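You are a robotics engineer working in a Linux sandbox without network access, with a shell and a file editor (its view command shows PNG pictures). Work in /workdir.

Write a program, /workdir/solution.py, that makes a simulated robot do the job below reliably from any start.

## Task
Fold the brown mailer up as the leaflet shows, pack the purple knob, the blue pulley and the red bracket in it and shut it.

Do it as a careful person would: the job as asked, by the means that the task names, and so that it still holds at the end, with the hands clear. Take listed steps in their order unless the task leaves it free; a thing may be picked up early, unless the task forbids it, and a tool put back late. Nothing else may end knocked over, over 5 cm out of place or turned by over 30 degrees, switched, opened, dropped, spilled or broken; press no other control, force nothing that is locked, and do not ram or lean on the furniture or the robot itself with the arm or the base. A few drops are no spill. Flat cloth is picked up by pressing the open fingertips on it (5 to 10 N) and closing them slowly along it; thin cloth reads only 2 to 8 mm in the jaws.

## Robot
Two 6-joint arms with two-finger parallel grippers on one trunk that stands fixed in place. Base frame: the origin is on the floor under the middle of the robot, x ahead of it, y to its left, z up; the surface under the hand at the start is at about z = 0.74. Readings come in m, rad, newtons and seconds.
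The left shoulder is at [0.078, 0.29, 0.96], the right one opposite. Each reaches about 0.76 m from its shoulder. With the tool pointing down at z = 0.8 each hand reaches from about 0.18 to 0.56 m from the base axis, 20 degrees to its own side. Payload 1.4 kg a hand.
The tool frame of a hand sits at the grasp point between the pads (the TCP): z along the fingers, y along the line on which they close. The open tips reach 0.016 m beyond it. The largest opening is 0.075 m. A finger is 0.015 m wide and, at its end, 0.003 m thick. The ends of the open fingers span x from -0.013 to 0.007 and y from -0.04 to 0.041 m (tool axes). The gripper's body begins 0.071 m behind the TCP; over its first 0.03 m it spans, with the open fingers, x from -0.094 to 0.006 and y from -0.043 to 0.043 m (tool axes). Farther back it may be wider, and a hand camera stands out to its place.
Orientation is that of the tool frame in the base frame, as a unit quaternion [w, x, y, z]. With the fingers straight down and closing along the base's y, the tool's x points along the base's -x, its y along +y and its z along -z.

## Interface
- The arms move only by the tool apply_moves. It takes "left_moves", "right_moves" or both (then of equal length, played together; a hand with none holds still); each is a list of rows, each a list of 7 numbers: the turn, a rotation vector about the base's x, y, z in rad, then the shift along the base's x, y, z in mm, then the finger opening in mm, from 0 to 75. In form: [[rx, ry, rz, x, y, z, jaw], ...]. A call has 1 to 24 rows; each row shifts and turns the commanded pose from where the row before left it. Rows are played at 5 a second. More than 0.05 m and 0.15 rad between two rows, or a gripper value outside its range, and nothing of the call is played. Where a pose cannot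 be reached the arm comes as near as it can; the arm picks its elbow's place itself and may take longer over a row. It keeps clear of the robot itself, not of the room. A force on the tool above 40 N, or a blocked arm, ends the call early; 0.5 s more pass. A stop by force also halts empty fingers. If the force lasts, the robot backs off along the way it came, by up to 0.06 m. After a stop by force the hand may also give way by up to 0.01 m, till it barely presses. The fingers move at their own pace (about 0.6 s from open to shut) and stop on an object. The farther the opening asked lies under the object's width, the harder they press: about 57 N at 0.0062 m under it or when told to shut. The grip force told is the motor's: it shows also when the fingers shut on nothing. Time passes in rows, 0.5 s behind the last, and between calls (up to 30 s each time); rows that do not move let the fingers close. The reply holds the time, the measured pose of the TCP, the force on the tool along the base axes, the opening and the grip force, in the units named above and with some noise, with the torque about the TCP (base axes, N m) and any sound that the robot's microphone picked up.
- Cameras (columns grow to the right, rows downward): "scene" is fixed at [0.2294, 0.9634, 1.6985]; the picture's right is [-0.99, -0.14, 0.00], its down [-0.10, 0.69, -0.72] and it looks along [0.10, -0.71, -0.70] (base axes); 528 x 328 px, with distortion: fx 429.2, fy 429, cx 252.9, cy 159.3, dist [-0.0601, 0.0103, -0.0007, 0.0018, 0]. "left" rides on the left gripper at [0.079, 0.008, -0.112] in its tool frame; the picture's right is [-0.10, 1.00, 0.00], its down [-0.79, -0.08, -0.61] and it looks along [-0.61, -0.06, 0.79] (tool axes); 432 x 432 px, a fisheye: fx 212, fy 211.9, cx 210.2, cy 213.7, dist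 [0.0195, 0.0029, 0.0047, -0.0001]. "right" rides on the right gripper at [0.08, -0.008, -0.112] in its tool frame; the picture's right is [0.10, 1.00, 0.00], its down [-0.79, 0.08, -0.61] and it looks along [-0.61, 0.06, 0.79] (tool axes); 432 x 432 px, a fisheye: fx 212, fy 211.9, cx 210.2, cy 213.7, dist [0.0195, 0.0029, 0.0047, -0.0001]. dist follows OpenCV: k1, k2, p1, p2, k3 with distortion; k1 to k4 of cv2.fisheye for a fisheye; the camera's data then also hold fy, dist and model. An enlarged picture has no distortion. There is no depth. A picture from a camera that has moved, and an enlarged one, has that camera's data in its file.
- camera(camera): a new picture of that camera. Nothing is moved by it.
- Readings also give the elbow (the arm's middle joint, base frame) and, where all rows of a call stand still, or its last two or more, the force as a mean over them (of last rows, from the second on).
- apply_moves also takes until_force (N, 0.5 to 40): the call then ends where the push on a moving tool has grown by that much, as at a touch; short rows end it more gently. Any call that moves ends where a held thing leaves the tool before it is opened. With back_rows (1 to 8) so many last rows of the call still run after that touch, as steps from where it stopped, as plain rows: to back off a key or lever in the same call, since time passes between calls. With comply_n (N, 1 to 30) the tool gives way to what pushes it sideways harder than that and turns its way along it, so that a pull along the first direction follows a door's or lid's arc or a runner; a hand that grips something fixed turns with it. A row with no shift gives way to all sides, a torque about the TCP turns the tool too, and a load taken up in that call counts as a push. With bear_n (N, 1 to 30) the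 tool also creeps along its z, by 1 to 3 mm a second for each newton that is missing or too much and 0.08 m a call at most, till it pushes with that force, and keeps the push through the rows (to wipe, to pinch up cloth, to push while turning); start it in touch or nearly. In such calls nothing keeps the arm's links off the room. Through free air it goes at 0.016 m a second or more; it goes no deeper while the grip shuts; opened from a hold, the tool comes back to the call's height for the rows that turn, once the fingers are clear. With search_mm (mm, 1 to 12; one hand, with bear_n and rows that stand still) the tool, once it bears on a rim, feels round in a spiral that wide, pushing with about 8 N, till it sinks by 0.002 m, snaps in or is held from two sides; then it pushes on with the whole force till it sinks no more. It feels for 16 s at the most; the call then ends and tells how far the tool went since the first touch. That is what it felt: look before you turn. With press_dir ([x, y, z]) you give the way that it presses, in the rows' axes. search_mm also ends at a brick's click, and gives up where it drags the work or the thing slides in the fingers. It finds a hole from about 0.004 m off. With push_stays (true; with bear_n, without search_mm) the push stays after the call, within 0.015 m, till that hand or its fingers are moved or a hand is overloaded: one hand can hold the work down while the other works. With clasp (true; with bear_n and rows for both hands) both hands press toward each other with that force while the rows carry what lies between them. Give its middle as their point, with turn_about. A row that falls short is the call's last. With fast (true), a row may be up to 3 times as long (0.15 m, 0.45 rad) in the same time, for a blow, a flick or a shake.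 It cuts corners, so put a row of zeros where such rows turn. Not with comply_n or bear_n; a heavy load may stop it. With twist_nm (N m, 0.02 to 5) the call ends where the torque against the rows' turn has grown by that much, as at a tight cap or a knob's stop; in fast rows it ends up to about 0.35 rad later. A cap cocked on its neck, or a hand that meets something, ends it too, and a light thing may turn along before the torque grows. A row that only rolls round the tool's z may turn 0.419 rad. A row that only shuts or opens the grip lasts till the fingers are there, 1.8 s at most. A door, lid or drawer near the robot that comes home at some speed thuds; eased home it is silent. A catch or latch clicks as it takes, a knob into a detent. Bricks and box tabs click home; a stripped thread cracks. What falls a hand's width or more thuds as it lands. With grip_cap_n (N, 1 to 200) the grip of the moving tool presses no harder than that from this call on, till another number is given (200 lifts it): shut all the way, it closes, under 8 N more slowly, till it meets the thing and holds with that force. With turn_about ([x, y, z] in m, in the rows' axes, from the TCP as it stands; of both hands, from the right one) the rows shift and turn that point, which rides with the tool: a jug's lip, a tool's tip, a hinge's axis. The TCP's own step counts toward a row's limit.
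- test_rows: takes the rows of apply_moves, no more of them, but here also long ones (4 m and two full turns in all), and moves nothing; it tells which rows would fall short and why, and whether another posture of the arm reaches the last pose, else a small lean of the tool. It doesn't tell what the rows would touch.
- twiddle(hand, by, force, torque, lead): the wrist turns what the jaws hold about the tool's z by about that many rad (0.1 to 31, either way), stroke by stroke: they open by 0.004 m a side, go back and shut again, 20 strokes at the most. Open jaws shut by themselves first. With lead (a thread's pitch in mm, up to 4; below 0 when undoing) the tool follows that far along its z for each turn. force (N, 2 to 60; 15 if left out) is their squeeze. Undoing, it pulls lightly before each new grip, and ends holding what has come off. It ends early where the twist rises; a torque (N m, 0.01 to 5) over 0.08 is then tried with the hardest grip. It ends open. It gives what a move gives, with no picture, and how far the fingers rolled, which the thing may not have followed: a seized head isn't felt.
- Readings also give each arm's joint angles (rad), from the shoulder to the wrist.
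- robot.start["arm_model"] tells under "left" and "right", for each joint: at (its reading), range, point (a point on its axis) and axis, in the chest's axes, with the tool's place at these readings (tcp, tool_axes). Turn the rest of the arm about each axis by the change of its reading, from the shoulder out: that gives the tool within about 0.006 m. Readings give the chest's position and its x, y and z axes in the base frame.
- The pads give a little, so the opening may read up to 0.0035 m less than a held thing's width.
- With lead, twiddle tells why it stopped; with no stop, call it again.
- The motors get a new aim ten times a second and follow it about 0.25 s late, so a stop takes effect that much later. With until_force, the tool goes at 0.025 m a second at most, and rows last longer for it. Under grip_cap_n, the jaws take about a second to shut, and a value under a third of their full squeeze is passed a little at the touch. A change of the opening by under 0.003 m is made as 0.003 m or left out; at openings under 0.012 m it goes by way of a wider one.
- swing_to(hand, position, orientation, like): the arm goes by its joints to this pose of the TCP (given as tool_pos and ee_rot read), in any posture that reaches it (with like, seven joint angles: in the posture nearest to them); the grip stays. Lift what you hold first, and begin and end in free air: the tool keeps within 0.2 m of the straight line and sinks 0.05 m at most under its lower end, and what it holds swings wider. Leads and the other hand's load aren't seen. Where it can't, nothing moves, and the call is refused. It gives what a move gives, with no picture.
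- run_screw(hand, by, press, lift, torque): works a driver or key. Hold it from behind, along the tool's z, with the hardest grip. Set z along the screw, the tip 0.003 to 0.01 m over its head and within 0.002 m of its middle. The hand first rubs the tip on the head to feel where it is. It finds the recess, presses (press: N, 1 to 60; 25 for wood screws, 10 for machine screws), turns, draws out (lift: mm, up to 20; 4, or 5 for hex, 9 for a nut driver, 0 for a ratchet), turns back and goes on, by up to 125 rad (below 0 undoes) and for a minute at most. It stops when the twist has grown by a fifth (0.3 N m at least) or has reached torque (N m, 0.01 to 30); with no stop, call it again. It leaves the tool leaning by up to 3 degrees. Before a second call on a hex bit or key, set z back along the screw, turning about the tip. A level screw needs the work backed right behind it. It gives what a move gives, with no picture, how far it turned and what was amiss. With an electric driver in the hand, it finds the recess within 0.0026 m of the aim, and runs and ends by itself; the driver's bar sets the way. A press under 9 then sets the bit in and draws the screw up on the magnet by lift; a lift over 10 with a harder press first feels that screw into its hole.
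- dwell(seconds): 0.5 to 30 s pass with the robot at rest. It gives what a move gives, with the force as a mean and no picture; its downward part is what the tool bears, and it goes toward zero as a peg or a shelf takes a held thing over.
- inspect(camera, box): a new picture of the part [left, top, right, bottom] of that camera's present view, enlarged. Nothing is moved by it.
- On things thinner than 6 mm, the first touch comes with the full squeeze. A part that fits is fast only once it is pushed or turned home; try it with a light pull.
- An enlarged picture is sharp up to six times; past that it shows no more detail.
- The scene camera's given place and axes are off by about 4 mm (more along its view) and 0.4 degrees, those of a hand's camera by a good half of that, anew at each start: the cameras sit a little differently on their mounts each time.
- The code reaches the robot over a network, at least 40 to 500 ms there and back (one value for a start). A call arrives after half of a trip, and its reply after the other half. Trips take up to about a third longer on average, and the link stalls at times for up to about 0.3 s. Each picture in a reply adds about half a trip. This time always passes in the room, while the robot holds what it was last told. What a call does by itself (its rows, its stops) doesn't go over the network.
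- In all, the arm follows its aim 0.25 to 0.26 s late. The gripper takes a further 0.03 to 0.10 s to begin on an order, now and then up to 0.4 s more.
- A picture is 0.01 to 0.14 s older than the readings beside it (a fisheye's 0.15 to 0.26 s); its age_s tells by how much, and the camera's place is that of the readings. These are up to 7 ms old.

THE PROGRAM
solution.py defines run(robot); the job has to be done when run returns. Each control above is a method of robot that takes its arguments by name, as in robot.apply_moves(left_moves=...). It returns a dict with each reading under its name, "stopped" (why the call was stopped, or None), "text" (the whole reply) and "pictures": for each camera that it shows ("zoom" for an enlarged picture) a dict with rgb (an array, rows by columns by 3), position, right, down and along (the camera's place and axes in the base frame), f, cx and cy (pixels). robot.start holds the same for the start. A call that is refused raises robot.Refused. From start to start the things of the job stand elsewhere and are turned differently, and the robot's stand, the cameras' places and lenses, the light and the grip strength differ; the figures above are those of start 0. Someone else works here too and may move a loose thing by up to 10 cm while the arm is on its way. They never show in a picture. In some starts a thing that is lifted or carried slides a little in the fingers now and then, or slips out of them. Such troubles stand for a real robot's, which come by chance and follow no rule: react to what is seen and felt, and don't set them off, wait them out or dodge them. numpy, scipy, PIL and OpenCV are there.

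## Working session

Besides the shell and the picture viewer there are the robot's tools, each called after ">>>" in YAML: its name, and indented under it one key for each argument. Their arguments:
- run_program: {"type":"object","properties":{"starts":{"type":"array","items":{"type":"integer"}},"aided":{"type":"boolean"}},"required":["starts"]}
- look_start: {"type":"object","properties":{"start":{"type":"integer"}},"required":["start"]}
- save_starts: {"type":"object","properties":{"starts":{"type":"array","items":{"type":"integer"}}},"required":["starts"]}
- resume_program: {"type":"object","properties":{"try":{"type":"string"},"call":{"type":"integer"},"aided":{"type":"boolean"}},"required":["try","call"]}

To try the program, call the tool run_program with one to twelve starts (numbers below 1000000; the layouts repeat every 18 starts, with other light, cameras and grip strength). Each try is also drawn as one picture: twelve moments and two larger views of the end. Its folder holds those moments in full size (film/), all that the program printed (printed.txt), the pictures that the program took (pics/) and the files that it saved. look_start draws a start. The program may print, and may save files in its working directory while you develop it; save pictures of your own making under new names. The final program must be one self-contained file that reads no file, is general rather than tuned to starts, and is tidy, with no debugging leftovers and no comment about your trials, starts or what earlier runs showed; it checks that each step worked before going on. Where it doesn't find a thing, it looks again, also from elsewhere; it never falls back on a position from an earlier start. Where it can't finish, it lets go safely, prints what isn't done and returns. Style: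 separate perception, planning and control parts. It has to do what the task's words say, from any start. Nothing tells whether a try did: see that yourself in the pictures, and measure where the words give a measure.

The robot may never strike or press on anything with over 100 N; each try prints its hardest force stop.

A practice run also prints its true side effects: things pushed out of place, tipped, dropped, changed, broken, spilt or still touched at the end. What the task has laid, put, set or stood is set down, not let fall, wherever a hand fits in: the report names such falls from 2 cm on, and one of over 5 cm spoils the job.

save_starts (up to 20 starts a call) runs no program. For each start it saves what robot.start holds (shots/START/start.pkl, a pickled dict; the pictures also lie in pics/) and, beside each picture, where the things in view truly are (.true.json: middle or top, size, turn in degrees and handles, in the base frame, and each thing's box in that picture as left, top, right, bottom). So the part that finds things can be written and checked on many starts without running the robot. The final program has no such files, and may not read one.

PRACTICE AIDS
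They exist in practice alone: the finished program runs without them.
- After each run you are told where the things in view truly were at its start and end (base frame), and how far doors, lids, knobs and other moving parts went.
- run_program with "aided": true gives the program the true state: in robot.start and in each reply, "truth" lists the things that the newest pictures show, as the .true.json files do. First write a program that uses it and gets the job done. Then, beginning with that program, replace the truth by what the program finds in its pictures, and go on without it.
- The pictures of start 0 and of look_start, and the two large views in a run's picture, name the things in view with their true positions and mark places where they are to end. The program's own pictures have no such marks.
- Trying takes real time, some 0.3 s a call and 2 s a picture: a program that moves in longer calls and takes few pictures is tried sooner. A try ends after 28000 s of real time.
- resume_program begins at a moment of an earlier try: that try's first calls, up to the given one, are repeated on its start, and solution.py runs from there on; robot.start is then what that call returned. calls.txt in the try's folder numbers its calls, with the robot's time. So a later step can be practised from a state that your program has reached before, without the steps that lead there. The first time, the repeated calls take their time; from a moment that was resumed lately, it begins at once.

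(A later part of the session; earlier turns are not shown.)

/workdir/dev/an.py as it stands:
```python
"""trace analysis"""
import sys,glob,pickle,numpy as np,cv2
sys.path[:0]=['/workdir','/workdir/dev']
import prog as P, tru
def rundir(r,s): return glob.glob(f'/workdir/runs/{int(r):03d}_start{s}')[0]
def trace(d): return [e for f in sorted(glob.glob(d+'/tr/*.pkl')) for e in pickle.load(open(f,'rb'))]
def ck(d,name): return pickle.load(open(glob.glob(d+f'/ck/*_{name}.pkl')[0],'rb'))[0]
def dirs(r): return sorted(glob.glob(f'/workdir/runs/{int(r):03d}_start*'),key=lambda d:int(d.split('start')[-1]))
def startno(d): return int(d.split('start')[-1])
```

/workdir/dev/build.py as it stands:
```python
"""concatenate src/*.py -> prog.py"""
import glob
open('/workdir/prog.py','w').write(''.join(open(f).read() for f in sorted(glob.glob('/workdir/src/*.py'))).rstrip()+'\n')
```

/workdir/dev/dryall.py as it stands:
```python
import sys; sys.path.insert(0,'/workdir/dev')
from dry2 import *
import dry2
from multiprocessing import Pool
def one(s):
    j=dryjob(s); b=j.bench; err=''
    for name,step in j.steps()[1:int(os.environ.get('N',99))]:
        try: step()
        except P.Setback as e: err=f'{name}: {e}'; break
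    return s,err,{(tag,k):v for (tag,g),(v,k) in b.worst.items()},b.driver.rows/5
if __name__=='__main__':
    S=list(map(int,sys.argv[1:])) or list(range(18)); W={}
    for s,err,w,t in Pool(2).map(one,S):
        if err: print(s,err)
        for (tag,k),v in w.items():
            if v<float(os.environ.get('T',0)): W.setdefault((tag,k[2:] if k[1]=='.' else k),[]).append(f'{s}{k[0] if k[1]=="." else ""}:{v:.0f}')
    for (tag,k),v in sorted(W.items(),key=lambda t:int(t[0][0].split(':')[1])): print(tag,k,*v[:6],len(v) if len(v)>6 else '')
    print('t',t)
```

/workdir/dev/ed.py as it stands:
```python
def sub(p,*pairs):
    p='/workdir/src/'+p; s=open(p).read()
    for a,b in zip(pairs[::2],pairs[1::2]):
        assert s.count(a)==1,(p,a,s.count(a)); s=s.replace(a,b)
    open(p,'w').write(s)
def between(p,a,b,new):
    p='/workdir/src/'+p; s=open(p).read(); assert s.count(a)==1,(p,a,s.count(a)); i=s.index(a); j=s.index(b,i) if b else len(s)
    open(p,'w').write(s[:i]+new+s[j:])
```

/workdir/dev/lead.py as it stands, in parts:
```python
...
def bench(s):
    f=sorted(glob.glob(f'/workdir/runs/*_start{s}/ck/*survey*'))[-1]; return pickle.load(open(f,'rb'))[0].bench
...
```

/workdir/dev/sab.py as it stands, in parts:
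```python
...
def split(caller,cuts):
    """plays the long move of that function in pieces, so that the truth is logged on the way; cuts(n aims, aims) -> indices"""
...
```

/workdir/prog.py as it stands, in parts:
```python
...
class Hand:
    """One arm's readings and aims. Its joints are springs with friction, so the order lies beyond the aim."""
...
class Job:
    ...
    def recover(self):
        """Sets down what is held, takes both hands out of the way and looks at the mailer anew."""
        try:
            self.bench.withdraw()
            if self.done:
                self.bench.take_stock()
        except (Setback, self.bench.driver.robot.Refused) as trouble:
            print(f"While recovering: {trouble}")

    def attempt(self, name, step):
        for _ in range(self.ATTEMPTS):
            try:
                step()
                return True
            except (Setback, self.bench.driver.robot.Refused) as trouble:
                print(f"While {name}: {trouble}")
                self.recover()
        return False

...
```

>>> resume_program:
  try: "088_start308"
  call: 294
  aided: true

```text
start 308: the program ran to its end; ended at 476 s after 11 calls; force stops 0; side effects: none; picture: runs/090_start308/film.png
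truly, at the start (base frame, m): brown mailer middle [0.334, -0.041, 0.741], turned -107.0 degrees; purple knob middle [0.512, 0.137, 0.75], turned -25.0 degrees; brown mailer inside top [0.337, -0.042, 0.743], turned -107.0 degrees; blue pulley middle [0.494, -0.355, 0.75], turned 173.0 degrees; red bracket middle [0.346, -0.38, 0.75], turned 149.0 degrees; brown mailer front wall middle [0.248, -0.014, 0.741], turned to 0.0 degrees (shut 90.0, open 0.0); brown mailer left front ear middle [0.285, 0.103, 0.741], turned to -0.0 degrees (shut 90.0, open 0.0); brown mailer left outer wall middle [0.372, 0.081, 0.741], turned to 0.0 degrees (shut 90.0, open 0.0); brown mailer left wall top middle [0.381, 0.112, 0.741], turned to 0.0 degrees (shut 90.0, open 0.0); brown mailer right front ear middle [0.212, -0.131, 0.741], turned to -0.0 degrees (shut 90.0, open 0.0); brown mailer back wall middle [0.42, -0.068, 0.741], turned to -0.0 degrees (shut 90.0, open 0.0); brown mailer left inner wall middle [0.391, 0.142, 0.741], turned to 0.0 degrees (shut 90.0, open 0.0); brown mailer right outer wall middle [0.296, -0.162, 0.741], turned to 0.0 degrees (shut 90.0, open 0.0); brown mailer left back ear middle [0.455, 0.049, 0.741], turned to 0.0 degrees (shut 90.0, open 0.0); brown mailer right inner wall middle [0.276, -0.224, 0.741], turned to 0.0 degrees (shut 90.0, open 0.0); brown mailer right wall top middle [0.286, -0.193, 0.741], turned to 0.0 degrees (shut 90.0, open 0.0)
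truly, at the end (base frame, m): brown mailer middle [0.369, -0.144, 0.741], turned -100.0 degrees; purple knob middle [0.569, 0.137, 0.75], turned -44.0 degrees; brown mailer inside top [0.373, -0.145, 0.743], turned -100.0 degrees; blue pulley middle [0.556, -0.363, 0.75], turned -167.0 degrees; red bracket middle [0.29, -0.399, 0.75], turned 119.0 degrees; brown mailer right lid wing middle [0.412, -0.262, 0.861], turned to -0.4 degrees (shut 90.0, open 0.0); brown mailer tuck flap middle [0.432, -0.156, 0.945], turned to 0.0 degrees (shut 90.0, open 0.0); brown mailer left lid wing middle [0.45, -0.049, 0.861], turned to 0.0 degrees (shut 90.0, open 0.0); brown mailer right wall top middle [0.352, -0.238, 0.8], turned to 82.5 degrees (shut 90.0, open 0.0); brown mailer left wall top middle [0.386, -0.051, 0.8], turned to 80.5 degrees (shut 90.0, open 0.0); brown mailer lid middle [0.431, -0.156, 0.859], turned to -0.0 degrees (shut 90.0, open 0.0); brown mailer right outer wall middle [0.352, -0.241, 0.771], turned to 89.6 degrees (shut 90.0, open 0.0); brown mailer right inner wall middle [0.353, -0.234, 0.772], turned to 96.8 degrees (shut 90.0, open 0.0); brown mailer left inner wall middle [0.385, -0.054, 0.772], turned to 98.7 degrees (shut 90.0, open 0.0); brown mailer left outer wall middle [0.386, -0.048, 0.771], turned to 89.6 degrees (shut 90.0, open 0.0); brown mailer front wall middle [0.308, -0.134, 0.77], turned to 89.2 degrees (shut 90.0, open 0.0)
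truly, parts that move: brown mailer front wall turns from 90 (shut) to 0 (open) degrees: 0 at the start, 0 to 89.2 on the way, 89.2 at the end; brown mailer left front ear turns from 90 (shut) to 0 (open) degrees: -0 at the start, -0 to -0 on the way, -0 at the end; brown mailer left outer wall turns from 90 (shut) to 0 (open) degrees: 0 at the start, 0 to 89.6 on the way, 89.6 at the end; brown mailer left wall top turns from 90 (shut) to 0 (open) degrees: 0 at the start, 0 to 80.5 on the way, 80.5 at the end; brown mailer right front ear turns from 90 (shut) to 0 (open) degrees: -0 at the start, -0 to 89.7 on the way, 89.5 at the end; brown mailer back wall turns from 90 (shut) to 0 (open) degrees: -0 at the start, -0 to 89.3 on the way, 89.3 at the end; brown mailer left inner wall turns from 90 (shut) to 0 (open) degrees: 0 at the start, 0 to 98.7 on the way, 98.7 at the end; brown mailer right outer wall turns from 90 (shut) to 0 (open) degrees: 0 at the start, 0 to 90.2 on the way, 89.6 at the end
t 475.0 calls 305 cpu 1
```

```bash
cd /workdir && cp dev/validated_086.py solution.py; python3 dev/pt.py 90 308 290 345 | cut -c1-220 | head -50
```

```text
   # 290 TROUBLE pack
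292 463s slide_by_wall:2088 T(395,-147,-0) d[-2,-98,7,5,-1,-11] F89 B89 oR90 tR83 i99 iR98 fe90 feR90 beR90 |L e1,0,1 r0 w0.0 |R e0,0,1 r1 w8.7
   # 295 test_rows stop None heard None right hand would fall short: row 1 (row 1: the arm would meet the robot's body; short by 0.004 m and 0.017 rad; no clear posture reaches the last pose from here; it does with the t
297 467s slide_by_wall:2090 T(369,-144,-10) d[-3,-94,0,0,0,-10] o90 t80 |L e0,3,-4 r1 w0.0 |R e0,0,2 r1 w8.7
298 467s LOOK slide_by_wall:2092 T(369,-144,-10) d[-4,-4,0,0,0,0] be0/90 fit 187 0.89
300 470s set_straight:2454 T(369,-144,-10) d[-4,-3,0,0,0,0] |R e-2,2,1 r0 w30.3
302 474s pack:2458 T(369,-144,-10) d[-4,-3,0,0,0,0] |L e-1,2,-3 r1 w0.0 |R e-4,-1,-5 r1 w30.3
305 475s LOOK pack:2458 T(369,-144,-10) d[-3,-1,0,0,0,1] be0/90 fit 465 0.91
   # 305 STEP packing the parts True
305 475s packing the parts T(369,-144,-10) d[-3,-1,0,0,0,1]
```

```bash
cd /workdir && grep -n "LEANS\b" src/5_planning.py | head -3; sed -n 305,395p src/5_planning.py
```

```text
241:    LEANS = (28, 14, 38, 0)
269:    def best_grasp(self, hand, place, grips, leans=LEANS, refused=()):
    tip_u = np.clip(slot[0] + placing.overreach(), -16, 7)
    return placing, transform(frame, (tip_u - placing.overreach(), slot[1], 0))


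ANY_YAW = range(-100, 101, 20)


def grips_of(part, pose):
    """The tool's yaws in base axes at which a part can be held, each with its distance ahead."""
    if part.grips is None:
        return [(yaw, 0) for yaw in ANY_YAW]
    return [((heading(pose) + yaw + 180) % 360 - 180, ahead) for yaw, ahead in part.grips]


class Layout:
    """Which hand leads, where the mailer lies for each side and for packing, and where the parts can wait."""

    FOLDING_X, PACKING_X = 395, 372
    FLAPS = prism([(u, side * v) for u, v in ((-120, 152), (-58, 222), (58, 222), (120, 152)) for side in (1, -1)], 0, 0)
    HAND_ROOM = prism(itertools.product((-130, 120), (0, 275)), 0, 0)

    def __init__(self, hands, mat, start):
        self.hands, self.mat, self.start, self.blank = hands, mat, start, TableMap()
        for polygon in OUTLINE.polygons(Box(start)):
            self.blank.mark_hull(polygon)
        self.leader, self.follower = max(itertools.permutations(hands), key=lambda pair: self.lead_margin(*pair, start))
        self.first, self.second = (self.folding_place(hand) for hand in (self.leader, self.follower))
        self.packing = on_table(self.PACKING_X, np.clip((self.first + self.second)[1, 3] / 2, -50, 50))
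        self.busy = TableMap()
        for before, after in ((start, self.first), (self.first, self.second), (self.second, self.packing)):
            for share in np.linspace(0.1, 1, 10):
                self.busy.mark_hull(transform(blend(before, after, share), self.FLAPS))
        for hand, place in ((self.leader, self.first), (self.follower, self.second)):
            self.busy.mark_hull(transform(Reach(hand, place).frame, self.HAND_ROOM))
        points = np.vstack([transform(aim.pose, hand_points(aim.jaw)) for aim in self.wing_aims(self.leader, start)])
        self.busy.mark_hull(points[points[:, 2] < TABLE + PART_HEIGHT + 10])

    @staticmethod
    def wing_aims(hand, start):
        grip = WingGrip(hand)
        return [grip.pry(start, 146, 0), grip.fork(start, 150, 30), grip.fork(start, 143, 2), grip.pinch(start),
                grip.aim(start, 75, 18, 20)]

    def lead_margin(self, hand, helper, start):
        room = Room(self.mat)
        return min(room.margin(hand, self.wing_aims(hand, start)),
                   room.margin(helper, pressing_lid(helper, start)[:1] + pressing_floor(helper, start)[:2]) + 10)

    def folding_place(self, hand):
        """Near the robot's middle, with bare mat under the flaps and nothing under the hand that folds a flap and its ears."""
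        def zone(us, vs):
            return np.array([(u, hand.side * v, 0) for u in range(*us, 15) for v in range(*vs, 10)])

        free = self.mat.with_near_side()
        zones = ((self.mat, zone((-90, 91), (-240, 231)), 1), (free, zone((-90, 91), (240, 351)), 1),
                 (free, zone((105, 136), (-90, 251)), 2), (free, zone((150, 196), (130, 251)), 0.5))

        def cost(place):
            taken = sum(weight * np.sum(area.depth(transform(place, points)) < 5) for area, points, weight in zones) / 900
            x, y = place[:2, 3]
            awkward = [(self.FOLDING_X - x) / 220, y / 1500, max(0, -hand.side * y - 90) / 350, heading(place) / 150]
            return taken + np.sum(np.square(awkward))

        return min((on_table(self.FOLDING_X - nearer, y, hand.side * yaw)
                    for nearer in (0, 15) for y in range(-180, 181, 5) for yaw in (0, 5)), key=cost)

    def hand_for(self, pose):
        return self.hands[int(pose[1, 3] < self.packing[1, 3])]

    def in_the_way(self, part, pose):
        later = Room(self.mat, box=self.packing)
        return (self.busy.depth(pose[:3, 3]) > -PART_RADIUS
                or later.best_grasp(self.hand_for(pose), pose[:3, 3], grips_of(part, pose))[1] < 0)

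    def waiting_place(self, grasp, origin, others):
        """A free place near by, out of the way, where the part can be taken again; and how to set it down there."""
        hand, spots = grasp.hand, TableMap.CELLS[::2, ::2].reshape(-1, 2)
        reach = np.linalg.norm(spots - hand.kinematics.points[0, :2], axis=1)
        spots = spots[(reach < 590) & (spots[:, 0] > 210) & (hand.side * (spots[:, 1] - self.packing[1, 3]) > 170)]
        free = np.min([self.mat.depth(spots), -self.busy.depth(spots), -self.blank.depth(spots)]
                      + [np.linalg.norm(spots - other[:2, 3], axis=1) - 45 for other in others], 0) - PART_RADIUS
        merits = np.minimum(free, 15) - np.linalg.norm(spots - origin[:2], axis=1) / 40
        later, options = Room(self.mat, others, self.packing), []
        for index in np.argsort(-merits)[:40]:
            setting, margin = later.best_grasp(hand, spots[index], [(yaw, grasp.ahead) for yaw in ANY_YAW], (grasp.lean,))
            options.append((min(margin, free[index]), spots[index], setting))
            if options[-1][0] > 10:
                break
        return max(options, key=lambda option: option[0])[1:]
```

```bash
cd /workdir && python3 - <<'E'
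import sys; sys.path.insert(0,'dev')
from ed import *
sub('9_job.py','''        except (Setback, self.bench.driver.robot.Refused) as trouble:
            print(f"While recovering''','''        except Exception as trouble:
            print(f"While recovering''','''    def attempt(self, name, step):
''','''    def attempt(self, name, step):
        """Whatever ends a step early, a setback, a refused call or a failed computation, the hands let go safely."""
''','''            except (Setback, self.bench.driver.robot.Refused) as trouble:
                print(f"While {name}''','''            except Exception as trouble:
                print(f"While {name}''')
E
python3 dev/build.py; diff dev/validated_086.py prog.py; awk 'length>140' prog.py | wc -l; awk '{print length}' dev/validated_086.py | sort -n | tail -1; time T=-1 python3 dev/dryall.py 2>&1 | tail -25
```

```text
408a409
> PART_SHADES = ((0.45, (16, 24)), (0.3, (28, 40)), (0.17, (120, 140)))  # least saturation and brightness: in shadow, light and sheen
503,504c504,505
<     def blobs(self, part):
<         """The convex hulls of the patches that have a part's colour and lie on the mat or on card."""
---
>     def blobs(self, part, expected=None):
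>         """The convex hulls of the patches that have a part's colour and lie on the mat, on card or where it is expected."""
508a510,512
>         def in_place(hull):
>             return expected is not None and cv2.pointPolygonTest(hull, self.project(expected).tolist(), True) > -3
> 
510,511c514,515
<         mask = np.uint8(self.coloured(*part.hues, 0.3) * ramp(self.value, 28, 40) > 0.5)
<         mask = cv2.erode(mask, cv2.getStructuringElement(cv2.MORPH_CROSS, (3, 3)))
---
>         shades = [self.coloured(*part.hues, saturation) * ramp(self.value, *values) for saturation, values in PART_SHADES]
>         mask = cv2.erode(np.uint8(np.max(shades, 0) > 0.5), cv2.getStructuringElement(cv2.MORPH_CROSS, (3, 3)))
514c518
<         return [hull for hull in hulls if cv2.contourArea(hull) > 15 and on_ground(hull)]
---
>         return [hull for hull in hulls if cv2.contourArea(hull) > 15 and (on_ground(hull) or in_place(hull))]
704c708
<     views = [(picture, picture.blobs(part)) for picture in pictures]
---
>     views = [(picture, picture.blobs(part, near)) for picture in pictures]
847a852,857
>     def fall_short(self, ordered, distance, angle):
>         """The robot's command has stayed this far behind the ordered pose; the rest of the gap to the reading is the lead."""
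>         gaps = np.linalg.norm([(self.read_pose - ordered)[:3, 3], turn_between(ordered, self.read_pose)], axis=1)
>         share = np.max((distance, angle) / np.maximum(gaps, (1, 0.01)))
>         self.commanded, self.astray = blend(ordered, self.read_pose, min(share, 1)), True
> 
982c992
<             raise Setback("an arm would meet the robot or the other arm")
---
>             self._give_up("an arm would meet the robot or the other arm")
995c1005,1008
<             if reply["stopped"] or hand.name + " hand out of reach" in stop:
---
>             shortfall = re.search(hand.name + r" hand out of reach.*?short by ([\d.]+) m and ([\d.]+) rad", stop)
>             if shortfall:
>                 hand.fall_short(poses[hand][played - 1], 1000 * float(shortfall[1]), float(shortfall[2]))
>             elif reply["stopped"] or hand.name + " hand out of reach" in stop:
1009,1011c1022,1027
<             for hand in self.hands:
<                 hand.rest_here(hand.aim.jaw)
<             raise Setback(stop)
---
>             self._give_up(stop)
> 
>     def _give_up(self, reason):
>         for hand in self.hands:
>             hand.rest_here(hand.aim.jaw)
>         raise Setback(reason)
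1482a1499,1502
>         def way_out(hand):
>             back = hand.aim.backed_off(70)
>             return back if self.driver.is_clear(hand, [back]) else back.but(pose=shift(z=70) @ hand.aim.pose)
> 
1490c1510,1511
<                 self.move({hand: [lowered[hand], opened[hand], opened[hand], opened[hand].backed_off(70)] for hand in group})
---
>                 self.move({hand: [lowered[hand], opened[hand]] for hand in group}, wait=1)
>                 self.move({hand: [way_out(hand)] for hand in group})
2095c2116
<     def choose_grasp(self, part, box):
---
>     def choose_grasp(self, part, box, refused):
2097c2118
<         bench, pose, refused = self.bench, self.bench.parts[part.name], []
---
>         bench, pose, refused = self.bench, self.bench.parts[part.name], list(refused)
2110,2111c2131,2132
<         """Takes the part from the table and returns the grasp."""
<         bench = self.bench
---
>         """Takes the part from the table and returns the grasp; where the hand cannot make it out, it comes from another side."""
>         bench, blind = self.bench, []
2114c2135
<             grasp, way = self.choose_grasp(part, box)
---
>             grasp, way = self.choose_grasp(part, box, blind)
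2126a2148,2149
>                 if np.linalg.norm((bench.parts[part.name] - believed)[:3, 3]) < 15:
>                     blind.append(grasp)
2449c2472
<         except (Setback, self.bench.driver.robot.Refused) as trouble:
---
>         except Exception as trouble:
2452a2476
>         """Whatever ends a step early, a setback, a refused call or a failed computation, the hands let go safely."""
2457c2481
<             except (Setback, self.bench.driver.robot.Refused) as trouble:
---
>             except Exception as trouble:
0
138
pry_wing:1672 lean 15r:-4 
pry_wing:1683 lean 12r:-5 15r:-10 
pry_wing:1688 lean 12r:-6 15r:-13 
pry_wing:1691 lean 12r:-6 15r:-10 
pry_wing:1691 gear 15r:-14 
pick:2136 plat 16r:-5 
grip:2156 plat 15l:-12 16r:-5 
grip:2157 gear 2r:-9 13r:-4 
grip:2157 plat 15l:-9 
grip:2161 gear 2r:-9 
grip:2161 plat 15l:-6 
set_down:2170 gear 2r:-5 13r:-3 
set_down:2174 gear 2r:-9 13r:-1 
put_aside:2198 plat 3r:-3 15l:-8 
put_in:2220 gear 2r:-2 13r:-3 
t 674.0
real	1m33.129s
user	2m44.810s
sys	0m0.143s
```

```bash
cd /workdir && cp prog.py solution.py && cp prog.py dev/prog_091.py && python3 - <<'E'
import random,glob
used={int(d.split('start')[-1]) for d in glob.glob('runs/*_start*')}|{int(d.split('/')[-1]) for d in glob.glob('shots/*') if d.split('/')[-1].isdigit()}
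for seed,L in ((91,[10,15,2,16,4,13,0,3,7,9,12,17]),(92,[1,5,6,8,11,14,10,15,2,16,4,13])):
    random.seed(seed); S=[18*random.randrange(100,55000)+l for l in L]; assert not used&set(S); print(S)
E
```

```text
[100324, 698523, 205130, 808468, 802210, 192145, 476298, 543225, 924523, 877527, 520986, 550871]
[498475, 610727, 668202, 650708, 660215, 936068, 696430, 315519, 946442, 949912, 795244, 900949]
```

>>> run_program:
  starts: [100324,698523,205130,808468,802210,192145,476298,543225,924523,877527,520986,550871]
  aided: false

```text
start 100324: the program ran to its end; ended at 722 s after 484 calls; force stops 0; side effects: none; picture: runs/091_start100324/film.png
truly, at the start (base frame, m): brown mailer middle [0.277, 0.174, 0.741], turned -85.0 degrees; purple knob middle [0.406, 0.378, 0.75], turned -165.0 degrees; brown mailer inside top [0.281, 0.174, 0.743], turned -85.0 degrees; blue pulley middle [0.563, -0.015, 0.75], turned 131.0 degrees; red bracket middle [0.371, -0.174, 0.75], turned 1.0 degrees; brown mailer left back ear middle [0.356, 0.303, 0.741], turned to 0.0 degrees (shut 90.0, open 0.0); brown mailer left outer wall middle [0.266, 0.301, 0.741], turned to 0.0 degrees (shut 90.0, open 0.0); brown mailer back wall middle [0.367, 0.181, 0.741], turned to -0.0 degrees (shut 90.0, open 0.0); brown mailer left wall top middle [0.264, 0.333, 0.741], turned to 0.0 degrees (shut 90.0, open 0.0); brown mailer right inner wall middle [0.292, -0.017, 0.741], turned to 0.0 degrees (shut 90.0, open 0.0); brown mailer right wall top middle [0.29, 0.015, 0.741], turned to 0.0 degrees (shut 90.0, open 0.0); brown mailer left inner wall middle [0.261, 0.365, 0.741], turned to 0.0 degrees (shut 90.0, open 0.0); brown mailer right outer wall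 middle [0.287, 0.047, 0.741], turned to 0.0 degrees (shut 90.0, open 0.0); brown mailer left front ear middle [0.178, 0.289, 0.741], turned to -0.0 degrees (shut 90.0, open 0.0); brown mailer left lid wing middle [0.448, 0.296, 0.741], turned to 0.0 degrees (shut 90.0, open 0.0); brown mailer front wall middle [0.187, 0.167, 0.741], turned to 0.0 degrees (shut 90.0, open 0.0)
truly, at the end (base frame, m): brown mailer left wall top middle [0.368, 0.148, 0.8], turned to 80.7 degrees (shut 90.0, open 0.0); brown mailer right wall top middle [0.383, -0.042, 0.8], turned to 82.9 degrees (shut 90.0, open 0.0); brown mailer left lid wing middle [0.369, 0.139, 0.776], turned to 92.7 degrees (shut 90.0, open 0.0); brown mailer left inner wall middle [0.368, 0.144, 0.772], turned to 98.5 degrees (shut 90.0, open 0.0); brown mailer left outer wall middle [0.368, 0.152, 0.771], turned to 89.6 degrees (shut 90.0, open 0.0); brown mailer right lid wing middle [0.382, -0.032, 0.776], turned to 93.2 degrees (shut 90.0, open 0.0); brown mailer right outer wall middle [0.383, -0.045, 0.771], turned to 89.6 degrees (shut 90.0, open 0.0); brown mailer right inner wall middle [0.383, -0.038, 0.772], turned to 96.3 degrees (shut 90.0, open 0.0); brown mailer lid middle [0.376, 0.053, 0.797], turned to 91.0 degrees (shut 90.0, open 0.0); brown mailer front wall middle [0.314, 0.048, 0.77], turned to 89.2 degrees (shut 90.0, open 0.0); brown mailer tuck flap middle [0.317, 0.049, 0.769], turned to 88.6 degrees (shut 90.0, open 0.0); brown mailer back wall middle [0.436, 0.058, 0.771], turned to 91.2 degrees (shut 90.0, open 0.0); spool pinion middle [0.426, -0.246, 0.774], turned -90.0 degrees; crank middle [0.356, -0.26, 0.766], turned 90.0 degrees; crank gear middle [0.426, -0.316, 0.783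], turned -90.0 degrees; gear holder middle [0.393, -0.321, 0.747], turned -90.0 degrees
truly, parts that move: brown mailer left back ear turns from 90 (shut) to 0 (open) degrees: 0 at the start, -30 to 161.5 on the way, 89.6 at the end; brown mailer left outer wall turns from 90 (shut) to 0 (open) degrees: 0 at the start, 0 to 90.4 on the way, 89.6 at the end; brown mailer back wall turns from 90 (shut) to 0 (open) degrees: -0 at the start, -0 to 148.6 on the way, 91.2 at the end; brown mailer left wall top turns from 90 (shut) to 0 (open) degrees: 0 at the start, 0 to 98.3 on the way, 80.7 at the end; brown mailer right inner wall turns from 90 (shut) to 0 (open) degrees: 0 at the start, 0 to 110.7 on the way, 96.3 at the end; brown mailer right wall top turns from 90 (shut) to 0 (open) degrees: 0 at the start, 0 to 98.4 on the way, 82.9 at the end; brown mailer left inner wall turns from 90 (shut) to 0 (open) degrees: 0 at the start, 0 to 108.3 on the way, 98.5 at the end; brown mailer right outer wall turns from 90 (shut) to 0 (open) degrees: 0 at the start, 0 to 90.4 on the way, 89.6 at the end

start 698523: the program ran to its end; ended at 821 s after 510 calls; force stops 0; side effects: none; picture: runs/091_start698523/film.png
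truly, at the start (base frame, m): brown mailer middle [0.252, 0.252, 0.741], turned -72.0 degrees; purple knob middle [0.203, 0.532, 0.75], turned 65.0 degrees; brown mailer inside top [0.256, 0.253, 0.743], turned -72.0 degrees; blue pulley middle [0.42, 0.09, 0.75], turned 65.0 degrees; red bracket middle [0.35, -0.079, 0.75], turned 15.0 degrees; brown mailer right inner wall middle [0.31, 0.069, 0.741], turned to 0.0 degrees (shut 90.0, open 0.0); brown mailer left back ear middle [0.3, 0.396, 0.741], turned to 0.0 degrees (shut 90.0, open 0.0); brown mailer right wall top middle [0.301, 0.1, 0.741], turned to 0.0 degrees (shut 90.0, open 0.0); brown mailer left outer wall middle [0.213, 0.373, 0.741], turned to 0.0 degrees (shut 90.0, open 0.0); brown mailer left wall top middle [0.203, 0.404, 0.741], turned to 0.0 degrees (shut 90.0, open 0.0); brown mailer right outer wall middle [0.291, 0.13, 0.741], turned to 0.0 degrees (shut 90.0, open 0.0); brown mailer right front ear middle [0.204, 0.108, 0.741], turned to -0.0 degrees (shut 90.0, open 0.0); brown mailer left inner wall middle [0.194, 0.435, 0.741], turned to 0.0 degrees (shut 90.0, open 0.0); brown mailer left lid wing middle [0.391, 0.41, 0.741], turned to 0.0 degrees (shut 90.0, open 0.0); brown mailer back wall middle [0.338, 0.279, 0.741], turned to -0.0 degrees (shut 90.0, open 0.0); mailer leaflet middle [0.479, 0.54, 0.873], turned -28.0 degrees
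truly, at the end (base frame, m): brown mailer left wall top middle [0.368, 0.147, 0.8], turned to 80.5 degrees (shut 90.0, open 0.0); brown mailer right wall top middle [0.389, -0.042, 0.8], turned to 80.9 degrees (shut 90.0, open 0.0); brown mailer left lid wing middle [0.369, 0.138, 0.776], turned to 93.6 degrees (shut 90.0, open 0.0); brown mailer left inner wall middle [0.368, 0.143, 0.772], turned to 98.7 degrees (shut 90.0, open 0.0); brown mailer left outer wall middle [0.367, 0.151, 0.771], turned to 89.6 degrees (shut 90.0, open 0.0); brown mailer right lid wing middle [0.388, -0.033, 0.776], turned to 93.6 degrees (shut 90.0, open 0.0); brown mailer right outer wall middle [0.389, -0.045, 0.771], turned to 89.6 degrees (shut 90.0, open 0.0); brown mailer right inner wall middle [0.388, -0.038, 0.772], turned to 98.3 degrees (shut 90.0, open 0.0); brown mailer lid middle [0.379, 0.053, 0.797], turned to 91.1 degrees (shut 90.0, open 0.0); brown mailer front wall middle [0.317, 0.046, 0.77], turned to 89.3 degrees (shut 90.0, open 0.0); brown mailer tuck flap middle [0.32, 0.046, 0.769], turned to 88.4 degrees (shut 90.0, open 0.0); brown mailer back wall middle [0.439, 0.059, 0.771], turned to 91.1 degrees (shut 90.0, open 0.0); crank middle [0.506, -0.003, 0.766], turned 135.0 degrees; bearing plate middle [0.523, -0.141, 0.744], turned -45.0 degrees; spacer tube middle [0.57, -0.066, 0.763], turned -45.0 degrees; spool pinion middle [0.546, 0.057, 0.774], turned -45.0 degrees
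truly, parts that move: brown mailer right inner wall turns from 90 (shut) to 0 (open) degrees: 0 at the start, -0.2 to 111.4 on the way, 98.3 at the end; brown mailer left back ear turns from 90 (shut) to 0 (open) degrees: 0 at the start, -42.8 to 170.9 on the way, 89.6 at the end; brown mailer right wall top turns from 90 (shut) to 0 (open) degrees: 0 at the start, -0.4 to 98.2 on the way, 80.9 at the end; brown mailer left outer wall turns from 90 (shut) to 0 (open) degrees: 0 at the start, 0 to 90.2 on the way, 89.6 at the end; brown mailer left wall top turns from 90 (shut) to 0 (open) degrees: 0 at the start, 0 to 98.6 on the way, 80.5 at the end; brown mailer right outer wall turns from 90 (shut) to 0 (open) degrees: 0 at the start, 0 to 90.4 on the way, 89.6 at the end; brown mailer right front ear turns from 90 (shut) to 0 (open) degrees: -0 at the start, -0 to 160.8 on the way, 89.5 at the end; brown mailer left inner wall turns from 90 (shut) to 0 (open) degrees: 0 at the start, 0 to 111.4 on the way, 98.7 at the end
While folding the back wall: the right hand missed the wing: it closed to 0.0 mm

start 205130: the program ran to its end; ended at 860 s after 503 calls; force stops 0; side effects: none; picture: runs/091_start205130/film.png
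truly, at the start (base frame, m): brown mailer middle [0.334, -0.041, 0.741], turned -107.0 degrees; purple knob middle [0.512, 0.137, 0.75], turned -25.0 degrees; brown mailer inside top [0.337, -0.042, 0.743], turned -107.0 degrees; blue pulley middle [0.494, -0.355, 0.75], turned 173.0 degrees; red bracket middle [0.346, -0.38, 0.75], turned 149.0 degrees; brown mailer front wall middle [0.248, -0.014, 0.741], turned to 0.0 degrees (shut 90.0, open 0.0); brown mailer right inner wall middle [0.276, -0.224, 0.741], turned to 0.0 degrees (shut 90.0, open 0.0); brown mailer right wall top middle [0.286, -0.193, 0.741], turned to 0.0 degrees (shut 90.0, open 0.0); brown mailer right outer wall middle [0.296, -0.162, 0.741], turned to 0.0 degrees (shut 90.0, open 0.0); brown mailer right back ear middle [0.382, -0.184, 0.741], turned to 0.0 degrees (shut 90.0, open 0.0); brown mailer left front ear middle [0.285, 0.103, 0.741], turned to -0.0 degrees (shut 90.0, open 0.0); brown mailer left outer wall middle [0.372, 0.081, 0.741], turned to 0.0 degrees (shut 90.0, open 0.0); brown mailer right front ear middle [0.212, -0.131, 0.741], turned to -0.0 degrees (shut 90.0, open 0.0); brown mailer left wall top middle [0.381, 0.112, 0.741], turned to 0.0 degrees (shut 90.0, open 0.0); brown mailer back wall middle [0.42, -0.068, 0.741], turned to -0.0 degrees (shut 90.0, open 0.0); brown mailer right lid wing middle [0.474, -0.198, 0.741], turned to 0.0 degrees (shut 90.0, open 0.0)
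truly, at the end (base frame, m): brown mailer left wall top middle [0.356, 0.046, 0.8], turned to 80.6 degrees (shut 90.0, open 0.0); brown mailer right wall top middle [0.366, -0.145, 0.8], turned to 83.4 degrees (shut 90.0, open 0.0); brown mailer left lid wing middle [0.357, 0.037, 0.776], turned to 92.0 degrees (shut 90.0, open 0.0); brown mailer right lid wing middle [0.365, -0.135, 0.776], turned to 94.7 degrees (shut 90.0, open 0.0); brown mailer left inner wall middle [0.357, 0.042, 0.772], turned to 98.5 degrees (shut 90.0, open 0.0); brown mailer left outer wall middle [0.356, 0.049, 0.771], turned to 89.6 degrees (shut 90.0, open 0.0); brown mailer right outer wall middle [0.366, -0.148, 0.771], turned to 89.6 degrees (shut 90.0, open 0.0); brown mailer right inner wall middle [0.365, -0.141, 0.772], turned to 95.8 degrees (shut 90.0, open 0.0); brown mailer lid middle [0.362, -0.049, 0.797], turned to 91.1 degrees (shut 90.0, open 0.0); brown mailer front wall middle [0.299, -0.052, 0.77], turned to 89.3 degrees (shut 90.0, open 0.0); brown mailer tuck flap middle [0.302, -0.052, 0.769], turned to 88.4 degrees (shut 90.0, open 0.0); brown mailer back wall middle [0.422, -0.047, 0.771], turned to 91.1 degrees (shut 90.0, open 0.0); red hex driver middle [0.535, 0.284, 0.818], turned -90.0 degrees; crank middle [0.406, -0.46, 0.766], turned 90.0 degrees; spool pinion middle [0.476, -0.446, 0.774], turned -90.0 degrees; tool stand middle [0.503, 0.33, 0.763], turned -90.0 degrees
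truly, parts that move: brown mailer front wall turns from 90 (shut) to 0 (open) degrees: 0 at the start, 0 to 91.2 on the way, 89.3 at the end; brown mailer right inner wall turns from 90 (shut) to 0 (open) degrees: 0 at the start, 0 to 111.8 on the way, 95.8 at the end; brown mailer right wall top turns from 90 (shut) to 0 (open) degrees: 0 at the start, -0.1 to 98.8 on the way, 83.4 at the end; brown mailer right outer wall turns from 90 (shut) to 0 (open) degrees: 0 at the start, 0 to 90.5 on the way, 89.6 at the end; brown mailer right back ear turns from 90 (shut) to 0 (open) degrees: 0 at the start, -29.3 to 157 on the way, 89.6 at the end; brown mailer left front ear turns from 90 (shut) to 0 (open) degrees: -0 at the start, -0.2 to 160.9 on the way, 89.5 at the end; brown mailer left outer wall turns from 90 (shut) to 0 (open) degrees: 0 at the start, 0 to 90.1 on the way, 89.6 at the end; brown mailer right front ear turns from 90 (shut) to 0 (open) degrees: -0 at the start, -0 to 171.2 on the way, 89.5 at the end

start 808468: the program ran to its end; ended at 710 s after 487 calls; force stops 0; side effects: none; picture: runs/091_start808468/film.png
truly, at the start (base frame, m): brown mailer middle [0.286, 0.096, 0.741], turned -111.0 degrees; purple knob middle [0.506, 0.277, 0.75], turned 40.0 degrees; brown mailer inside top [0.289, 0.095, 0.743], turned -111.0 degrees; blue pulley middle [0.436, -0.224, 0.75], turned -147.0 degrees; red bracket middle [0.216, -0.187, 0.75], turned -112.0 degrees; brown mailer right back ear middle [0.326, -0.05, 0.741], turned to 0.0 degrees (shut 90.0, open 0.0); brown mailer left back ear middle [0.412, 0.179, 0.741], turned to 0.0 degrees (shut 90.0, open 0.0); brown mailer left outer wall middle [0.331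, 0.216, 0.741], turned to 0.0 degrees (shut 90.0, open 0.0); brown mailer left wall top middle [0.342, 0.246, 0.741], turned to 0.0 degrees (shut 90.0, open 0.0); brown mailer right wall top middle [0.229, -0.053, 0.741], turned to 0.0 degrees (shut 90.0, open 0.0); brown mailer right inner wall middle [0.218, -0.083, 0.741], turned to 0.0 degrees (shut 90.0, open 0.0); brown mailer back wall middle [0.371, 0.064, 0.741], turned to -0.0 degrees (shut 90.0, open 0.0); brown mailer right lid wing middle [0.417, -0.069, 0.741], turned to 0.0 degrees (shut 90.0, open 0.0); brown mailer right outer wall middle [0.241, -0.023, 0.741], turned to 0.0 degrees (shut 90.0, open 0.0); brown mailer left inner wall middle [0.353, 0.276, 0.741], turned to 0.0 degrees (shut 90.0, open 0.0); brown mailer left front ear middle [0.245, 0.242, 0.741], turned to -0.0 degrees (shut 90.0, open 0.0)
truly, at the end (base frame, m): brown mailer right wall top middle [0.355, -0.049, 0.8], turned to 80.7 degrees (shut 90.0, open 0.0); brown mailer left wall top middle [0.372, 0.141, 0.8], turned to 85.6 degrees (shut 90.0, open 0.0); brown mailer right lid wing middle [0.355, -0.041, 0.776], turned to 89.0 degrees (shut 90.0, open 0.0); brown mailer left lid wing middle [0.371, 0.13, 0.776], turned to 95.2 degrees (shut 90.0, open 0.0); brown mailer right outer wall middle [0.354, -0.052, 0.771], turned to 89.6 degrees (shut 90.0, open 0.0); brown mailer right inner wall middle [0.355, -0.045, 0.772], turned to 98.5 degrees (shut 90.0, open 0.0); brown mailer left outer wall middle [0.372, 0.144, 0.771], turned to 89.5 degrees (shut 90.0, open 0.0); brown mailer left inner wall middle [0.371, 0.137, 0.772], turned to 93.7 degrees (shut 90.0, open 0.0); brown mailer lid middle [0.364, 0.046, 0.797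], turned to 91.0 degrees (shut 90.0, open 0.0); brown mailer front wall middle [0.302, 0.051, 0.77], turned to 89.3 degrees (shut 90.0, open 0.0); brown mailer back wall middle [0.424, 0.04, 0.771], turned to 91.1 degrees (shut 90.0, open 0.0); crank middle [0.356, -0.31, 0.766], turned 90.0 degrees; red hex driver middle [0.485, 0.434, 0.818], turned -90.0 degrees; spool pinion middle [0.426, -0.296, 0.774], turned -90.0 degrees; crank gear middle [0.426, -0.366, 0.783], turned -90.0 degrees; gear holder middle [0.393, -0.371, 0.747], turned -90.0 degrees
truly, parts that move: brown mailer right back ear turns from 90 (shut) to 0 (open) degrees: 0 at the start, -30.6 to 160.9 on the way, 89.6 at the end; brown mailer left back ear turns from 90 (shut) to 0 (open) degrees: 0 at the start, -30.6 to 151.2 on the way, 89.6 at the end; brown mailer left outer wall turns from 90 (shut) to 0 (open) degrees: 0 at the start, 0 to 90.4 on the way, 89.5 at the end; brown mailer left wall top turns from 90 (shut) to 0 (open) degrees: 0 at the start, 0 to 98.6 on the way, 85.6 at the end; brown mailer right wall top turns from 90 (shut) to 0 (open) degrees: 0 at the start, 0 to 98.3 on the way, 80.7 at the end; brown mailer right inner wall turns from 90 (shut) to 0 (open) degrees: 0 at the start, 0 to 110.8 on the way, 98.5 at the end; brown mailer back wall turns from 90 (shut) to 0 (open) degrees: -0 at the start, -0 to 148.7 on the way, 91.1 at the end; brown mailer right lid wing turns from 90 (shut) to 0 (open) degrees: 0 at the start, 0 to 148.5 on the way, 89 at the end

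start 802210: the program ran to its end; ended at 776 s after 469 calls; force stops 0; side effects: none; picture: runs/091_start802210/film.png
truly, at the start (base frame, m): brown mailer middle [0.32, -0.01, 0.741], turned -71.0 degrees; purple knob middle [0.521, 0.238, 0.75], turned -118.0 degrees; brown mailer inside top [0.324, -0.009, 0.743], turned -71.0 degrees; blue pulley middle [0.534, -0.234, 0.75], turned 15.0 degrees; red bracket middle [0.287, -0.295, 0.75], turned 56.0 degrees; brown mailer left outer wall middle [0.278, 0.11, 0.741], turned to 0.0 degrees (shut 90.0, open 0.0); brown mailer left back ear middle [0.364, 0.135, 0.741], turned to 0.0 degrees (shut 90.0, open 0.0); brown mailer left wall top middle [0.267, 0.141, 0.741], turned to 0.0 degrees (shut 90.0, open 0.0); brown mailer back wall middle [0.406, 0.02, 0.741], turned to -0.0 degrees (shut 90.0, open 0.0); brown mailer left inner wall middle [0.257, 0.171, 0.741], turned to 0.0 degrees (shut 90.0, open 0.0); bearing plate middle [0.27, -0.47, 0.744], turned -90.0 degrees; brown mailer left front ear middle [0.195, 0.076, 0.741], turned to -0.0 degrees (shut 90.0, open 0.0); spacer tube middle [0.356, -0.502, 0.763], turned -90.0 degrees; spacer tube middle [0.356, -0.45, 0.763], turned -90.0 degrees; brown mailer left lid wing middle [0.455, 0.152, 0.741], turned to 0.0 degrees (shut 90.0, open 0.0); brown mailer front wall middle [0.235, -0.04, 0.741], turned to 0.0 degrees (shut 90.0, open 0.0)
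truly, at the end (base frame, m): brown mailer left wall top middle [0.367, 0.088, 0.8], turned to 80.5 degrees (shut 90.0, open 0.0); brown mailer right wall top middle [0.382, -0.101, 0.8], turned to 81.2 degrees (shut 90.0, open 0.0); brown mailer left lid wing middle [0.368, 0.079, 0.776], turned to 92.7 degrees (shut 90.0, open 0.0); brown mailer left inner wall middle [0.368, 0.085, 0.772], turned to 98.7 degrees (shut 90.0, open 0.0); brown mailer left outer wall middle [0.367, 0.092, 0.771], turned to 89.6 degrees (shut 90.0, open 0.0); brown mailer right lid wing middle [0.381, -0.093, 0.776], turned to 90.5 degrees (shut 90.0, open 0.0); brown mailer right outer wall middle [0.382, -0.105, 0.771], turned to 89.6 degrees (shut 90.0, open 0.0); brown mailer right inner wall middle [0.382, -0.098, 0.772], turned to 98.1 degrees (shut 90.0, open 0.0); brown mailer lid middle [0.375, -0.006, 0.797], turned to 91.0 degrees (shut 90.0, open 0.0); brown mailer front wall middle [0.313, -0.011, 0.77], turned to 89.2 degrees (shut 90.0, open 0.0); brown mailer tuck flap middle [0.316, -0.011, 0.769], turned to 88.6 degrees (shut 90.0, open 0.0); brown mailer back wall middle [0.435, -0.002, 0.771], turned to 91.2 degrees (shut 90.0, open 0.0); spool pinion middle [0.426, -0.346, 0.774], turned -90.0 degrees; crank middle [0.356, -0.36, 0.766], turned 90.0 degrees; red hex driver middle [0.485, 0.384, 0.818], turned -90.0 degrees; crank gear middle [0.426, -0.416, 0.783], turned -90.0 degrees
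truly, parts that move: brown mailer left outer wall turns from 90 (shut) to 0 (open) degrees: 0 at the start, 0 to 90.5 on the way, 89.6 at the end; brown mailer left back ear turns from 90 (shut) to 0 (open) degrees: 0 at the start, -27.8 to 162.8 on the way, 89.6 at the end; brown mailer left wall top turns from 90 (shut) to 0 (open) degrees: 0 at the start, 0 to 98.3 on the way, 80.5 at the end; brown mailer back wall turns from 90 (shut) to 0 (open) degrees: -0 at the start, -0 to 148 on the way, 91.2 at the end; brown mailer left inner wall turns from 90 (shut) to 0 (open) degrees: 0 at the start, 0 to 110.4 on the way, 98.7 at the end; brown mailer left front ear turns from 90 (shut) to 0 (open) degrees: -0 at the start, -0 to 165.7 on the way, 89.5 at the end; brown mailer left lid wing turns from 90 (shut) to 0 (open) degrees: 0 at the start, 0 to 156.8 on the way, 92.7 at the end; brown mailer front wall turns from 90 (shut) to 0 (open) degrees: 0 at the start, 0 to 90.1 on the way, 89.2 at the end

start 192145: the program ran to its end; ended at 741 s after 481 calls; force stops 0; side effects: none; picture: runs/091_start192145/film.png
truly, at the start (base frame, m): brown mailer middle [0.369, -0.002, 0.741], turned -97.0 degrees; purple knob middle [0.638, 0.151, 0.75], turned -125.0 degrees; brown mailer inside top [0.373, -0.003, 0.743], turned -97.0 degrees; blue pulley middle [0.572, -0.274, 0.75], turned 41.0 degrees; red bracket middle [0.464, -0.272, 0.75], turned 70.0 degrees; bearing plate middle [0.37, -0.47, 0.744], turned -90.0 degrees; spacer tube middle [0.456, -0.502, 0.763], turned -90.0 degrees; brown mailer left front ear middle [0.296, 0.13, 0.741], turned to -0.0 degrees (shut 90.0, open 0.0); brown mailer front wall middle [0.28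, 0.009, 0.741], turned to 0.0 degrees (shut 90.0, open 0.0); spacer tube middle [0.456, -0.45, 0.763], turned -90.0 degrees; brown mailer left outer wall middle [0.385, 0.124, 0.741], turned to 0.0 degrees (shut 90.0, open 0.0); gearbox base middle [0.485, -0.67, 0.778], turned -90.0 degrees; brown mailer left wall top middle [0.389, 0.157, 0.741], turned to 0.0 degrees (shut 90.0, open 0.0); double gear middle [0.526, -0.498, 0.774], turned -90.0 degrees; brown mailer left inner wall middle [0.393, 0.188, 0.741], turned to 0.0 degrees (shut 90.0, open 0.0); brown mailer right front ear middle [0.266, -0.113, 0.741], turned to -0.0 degrees (shut 90.0, open 0.0)
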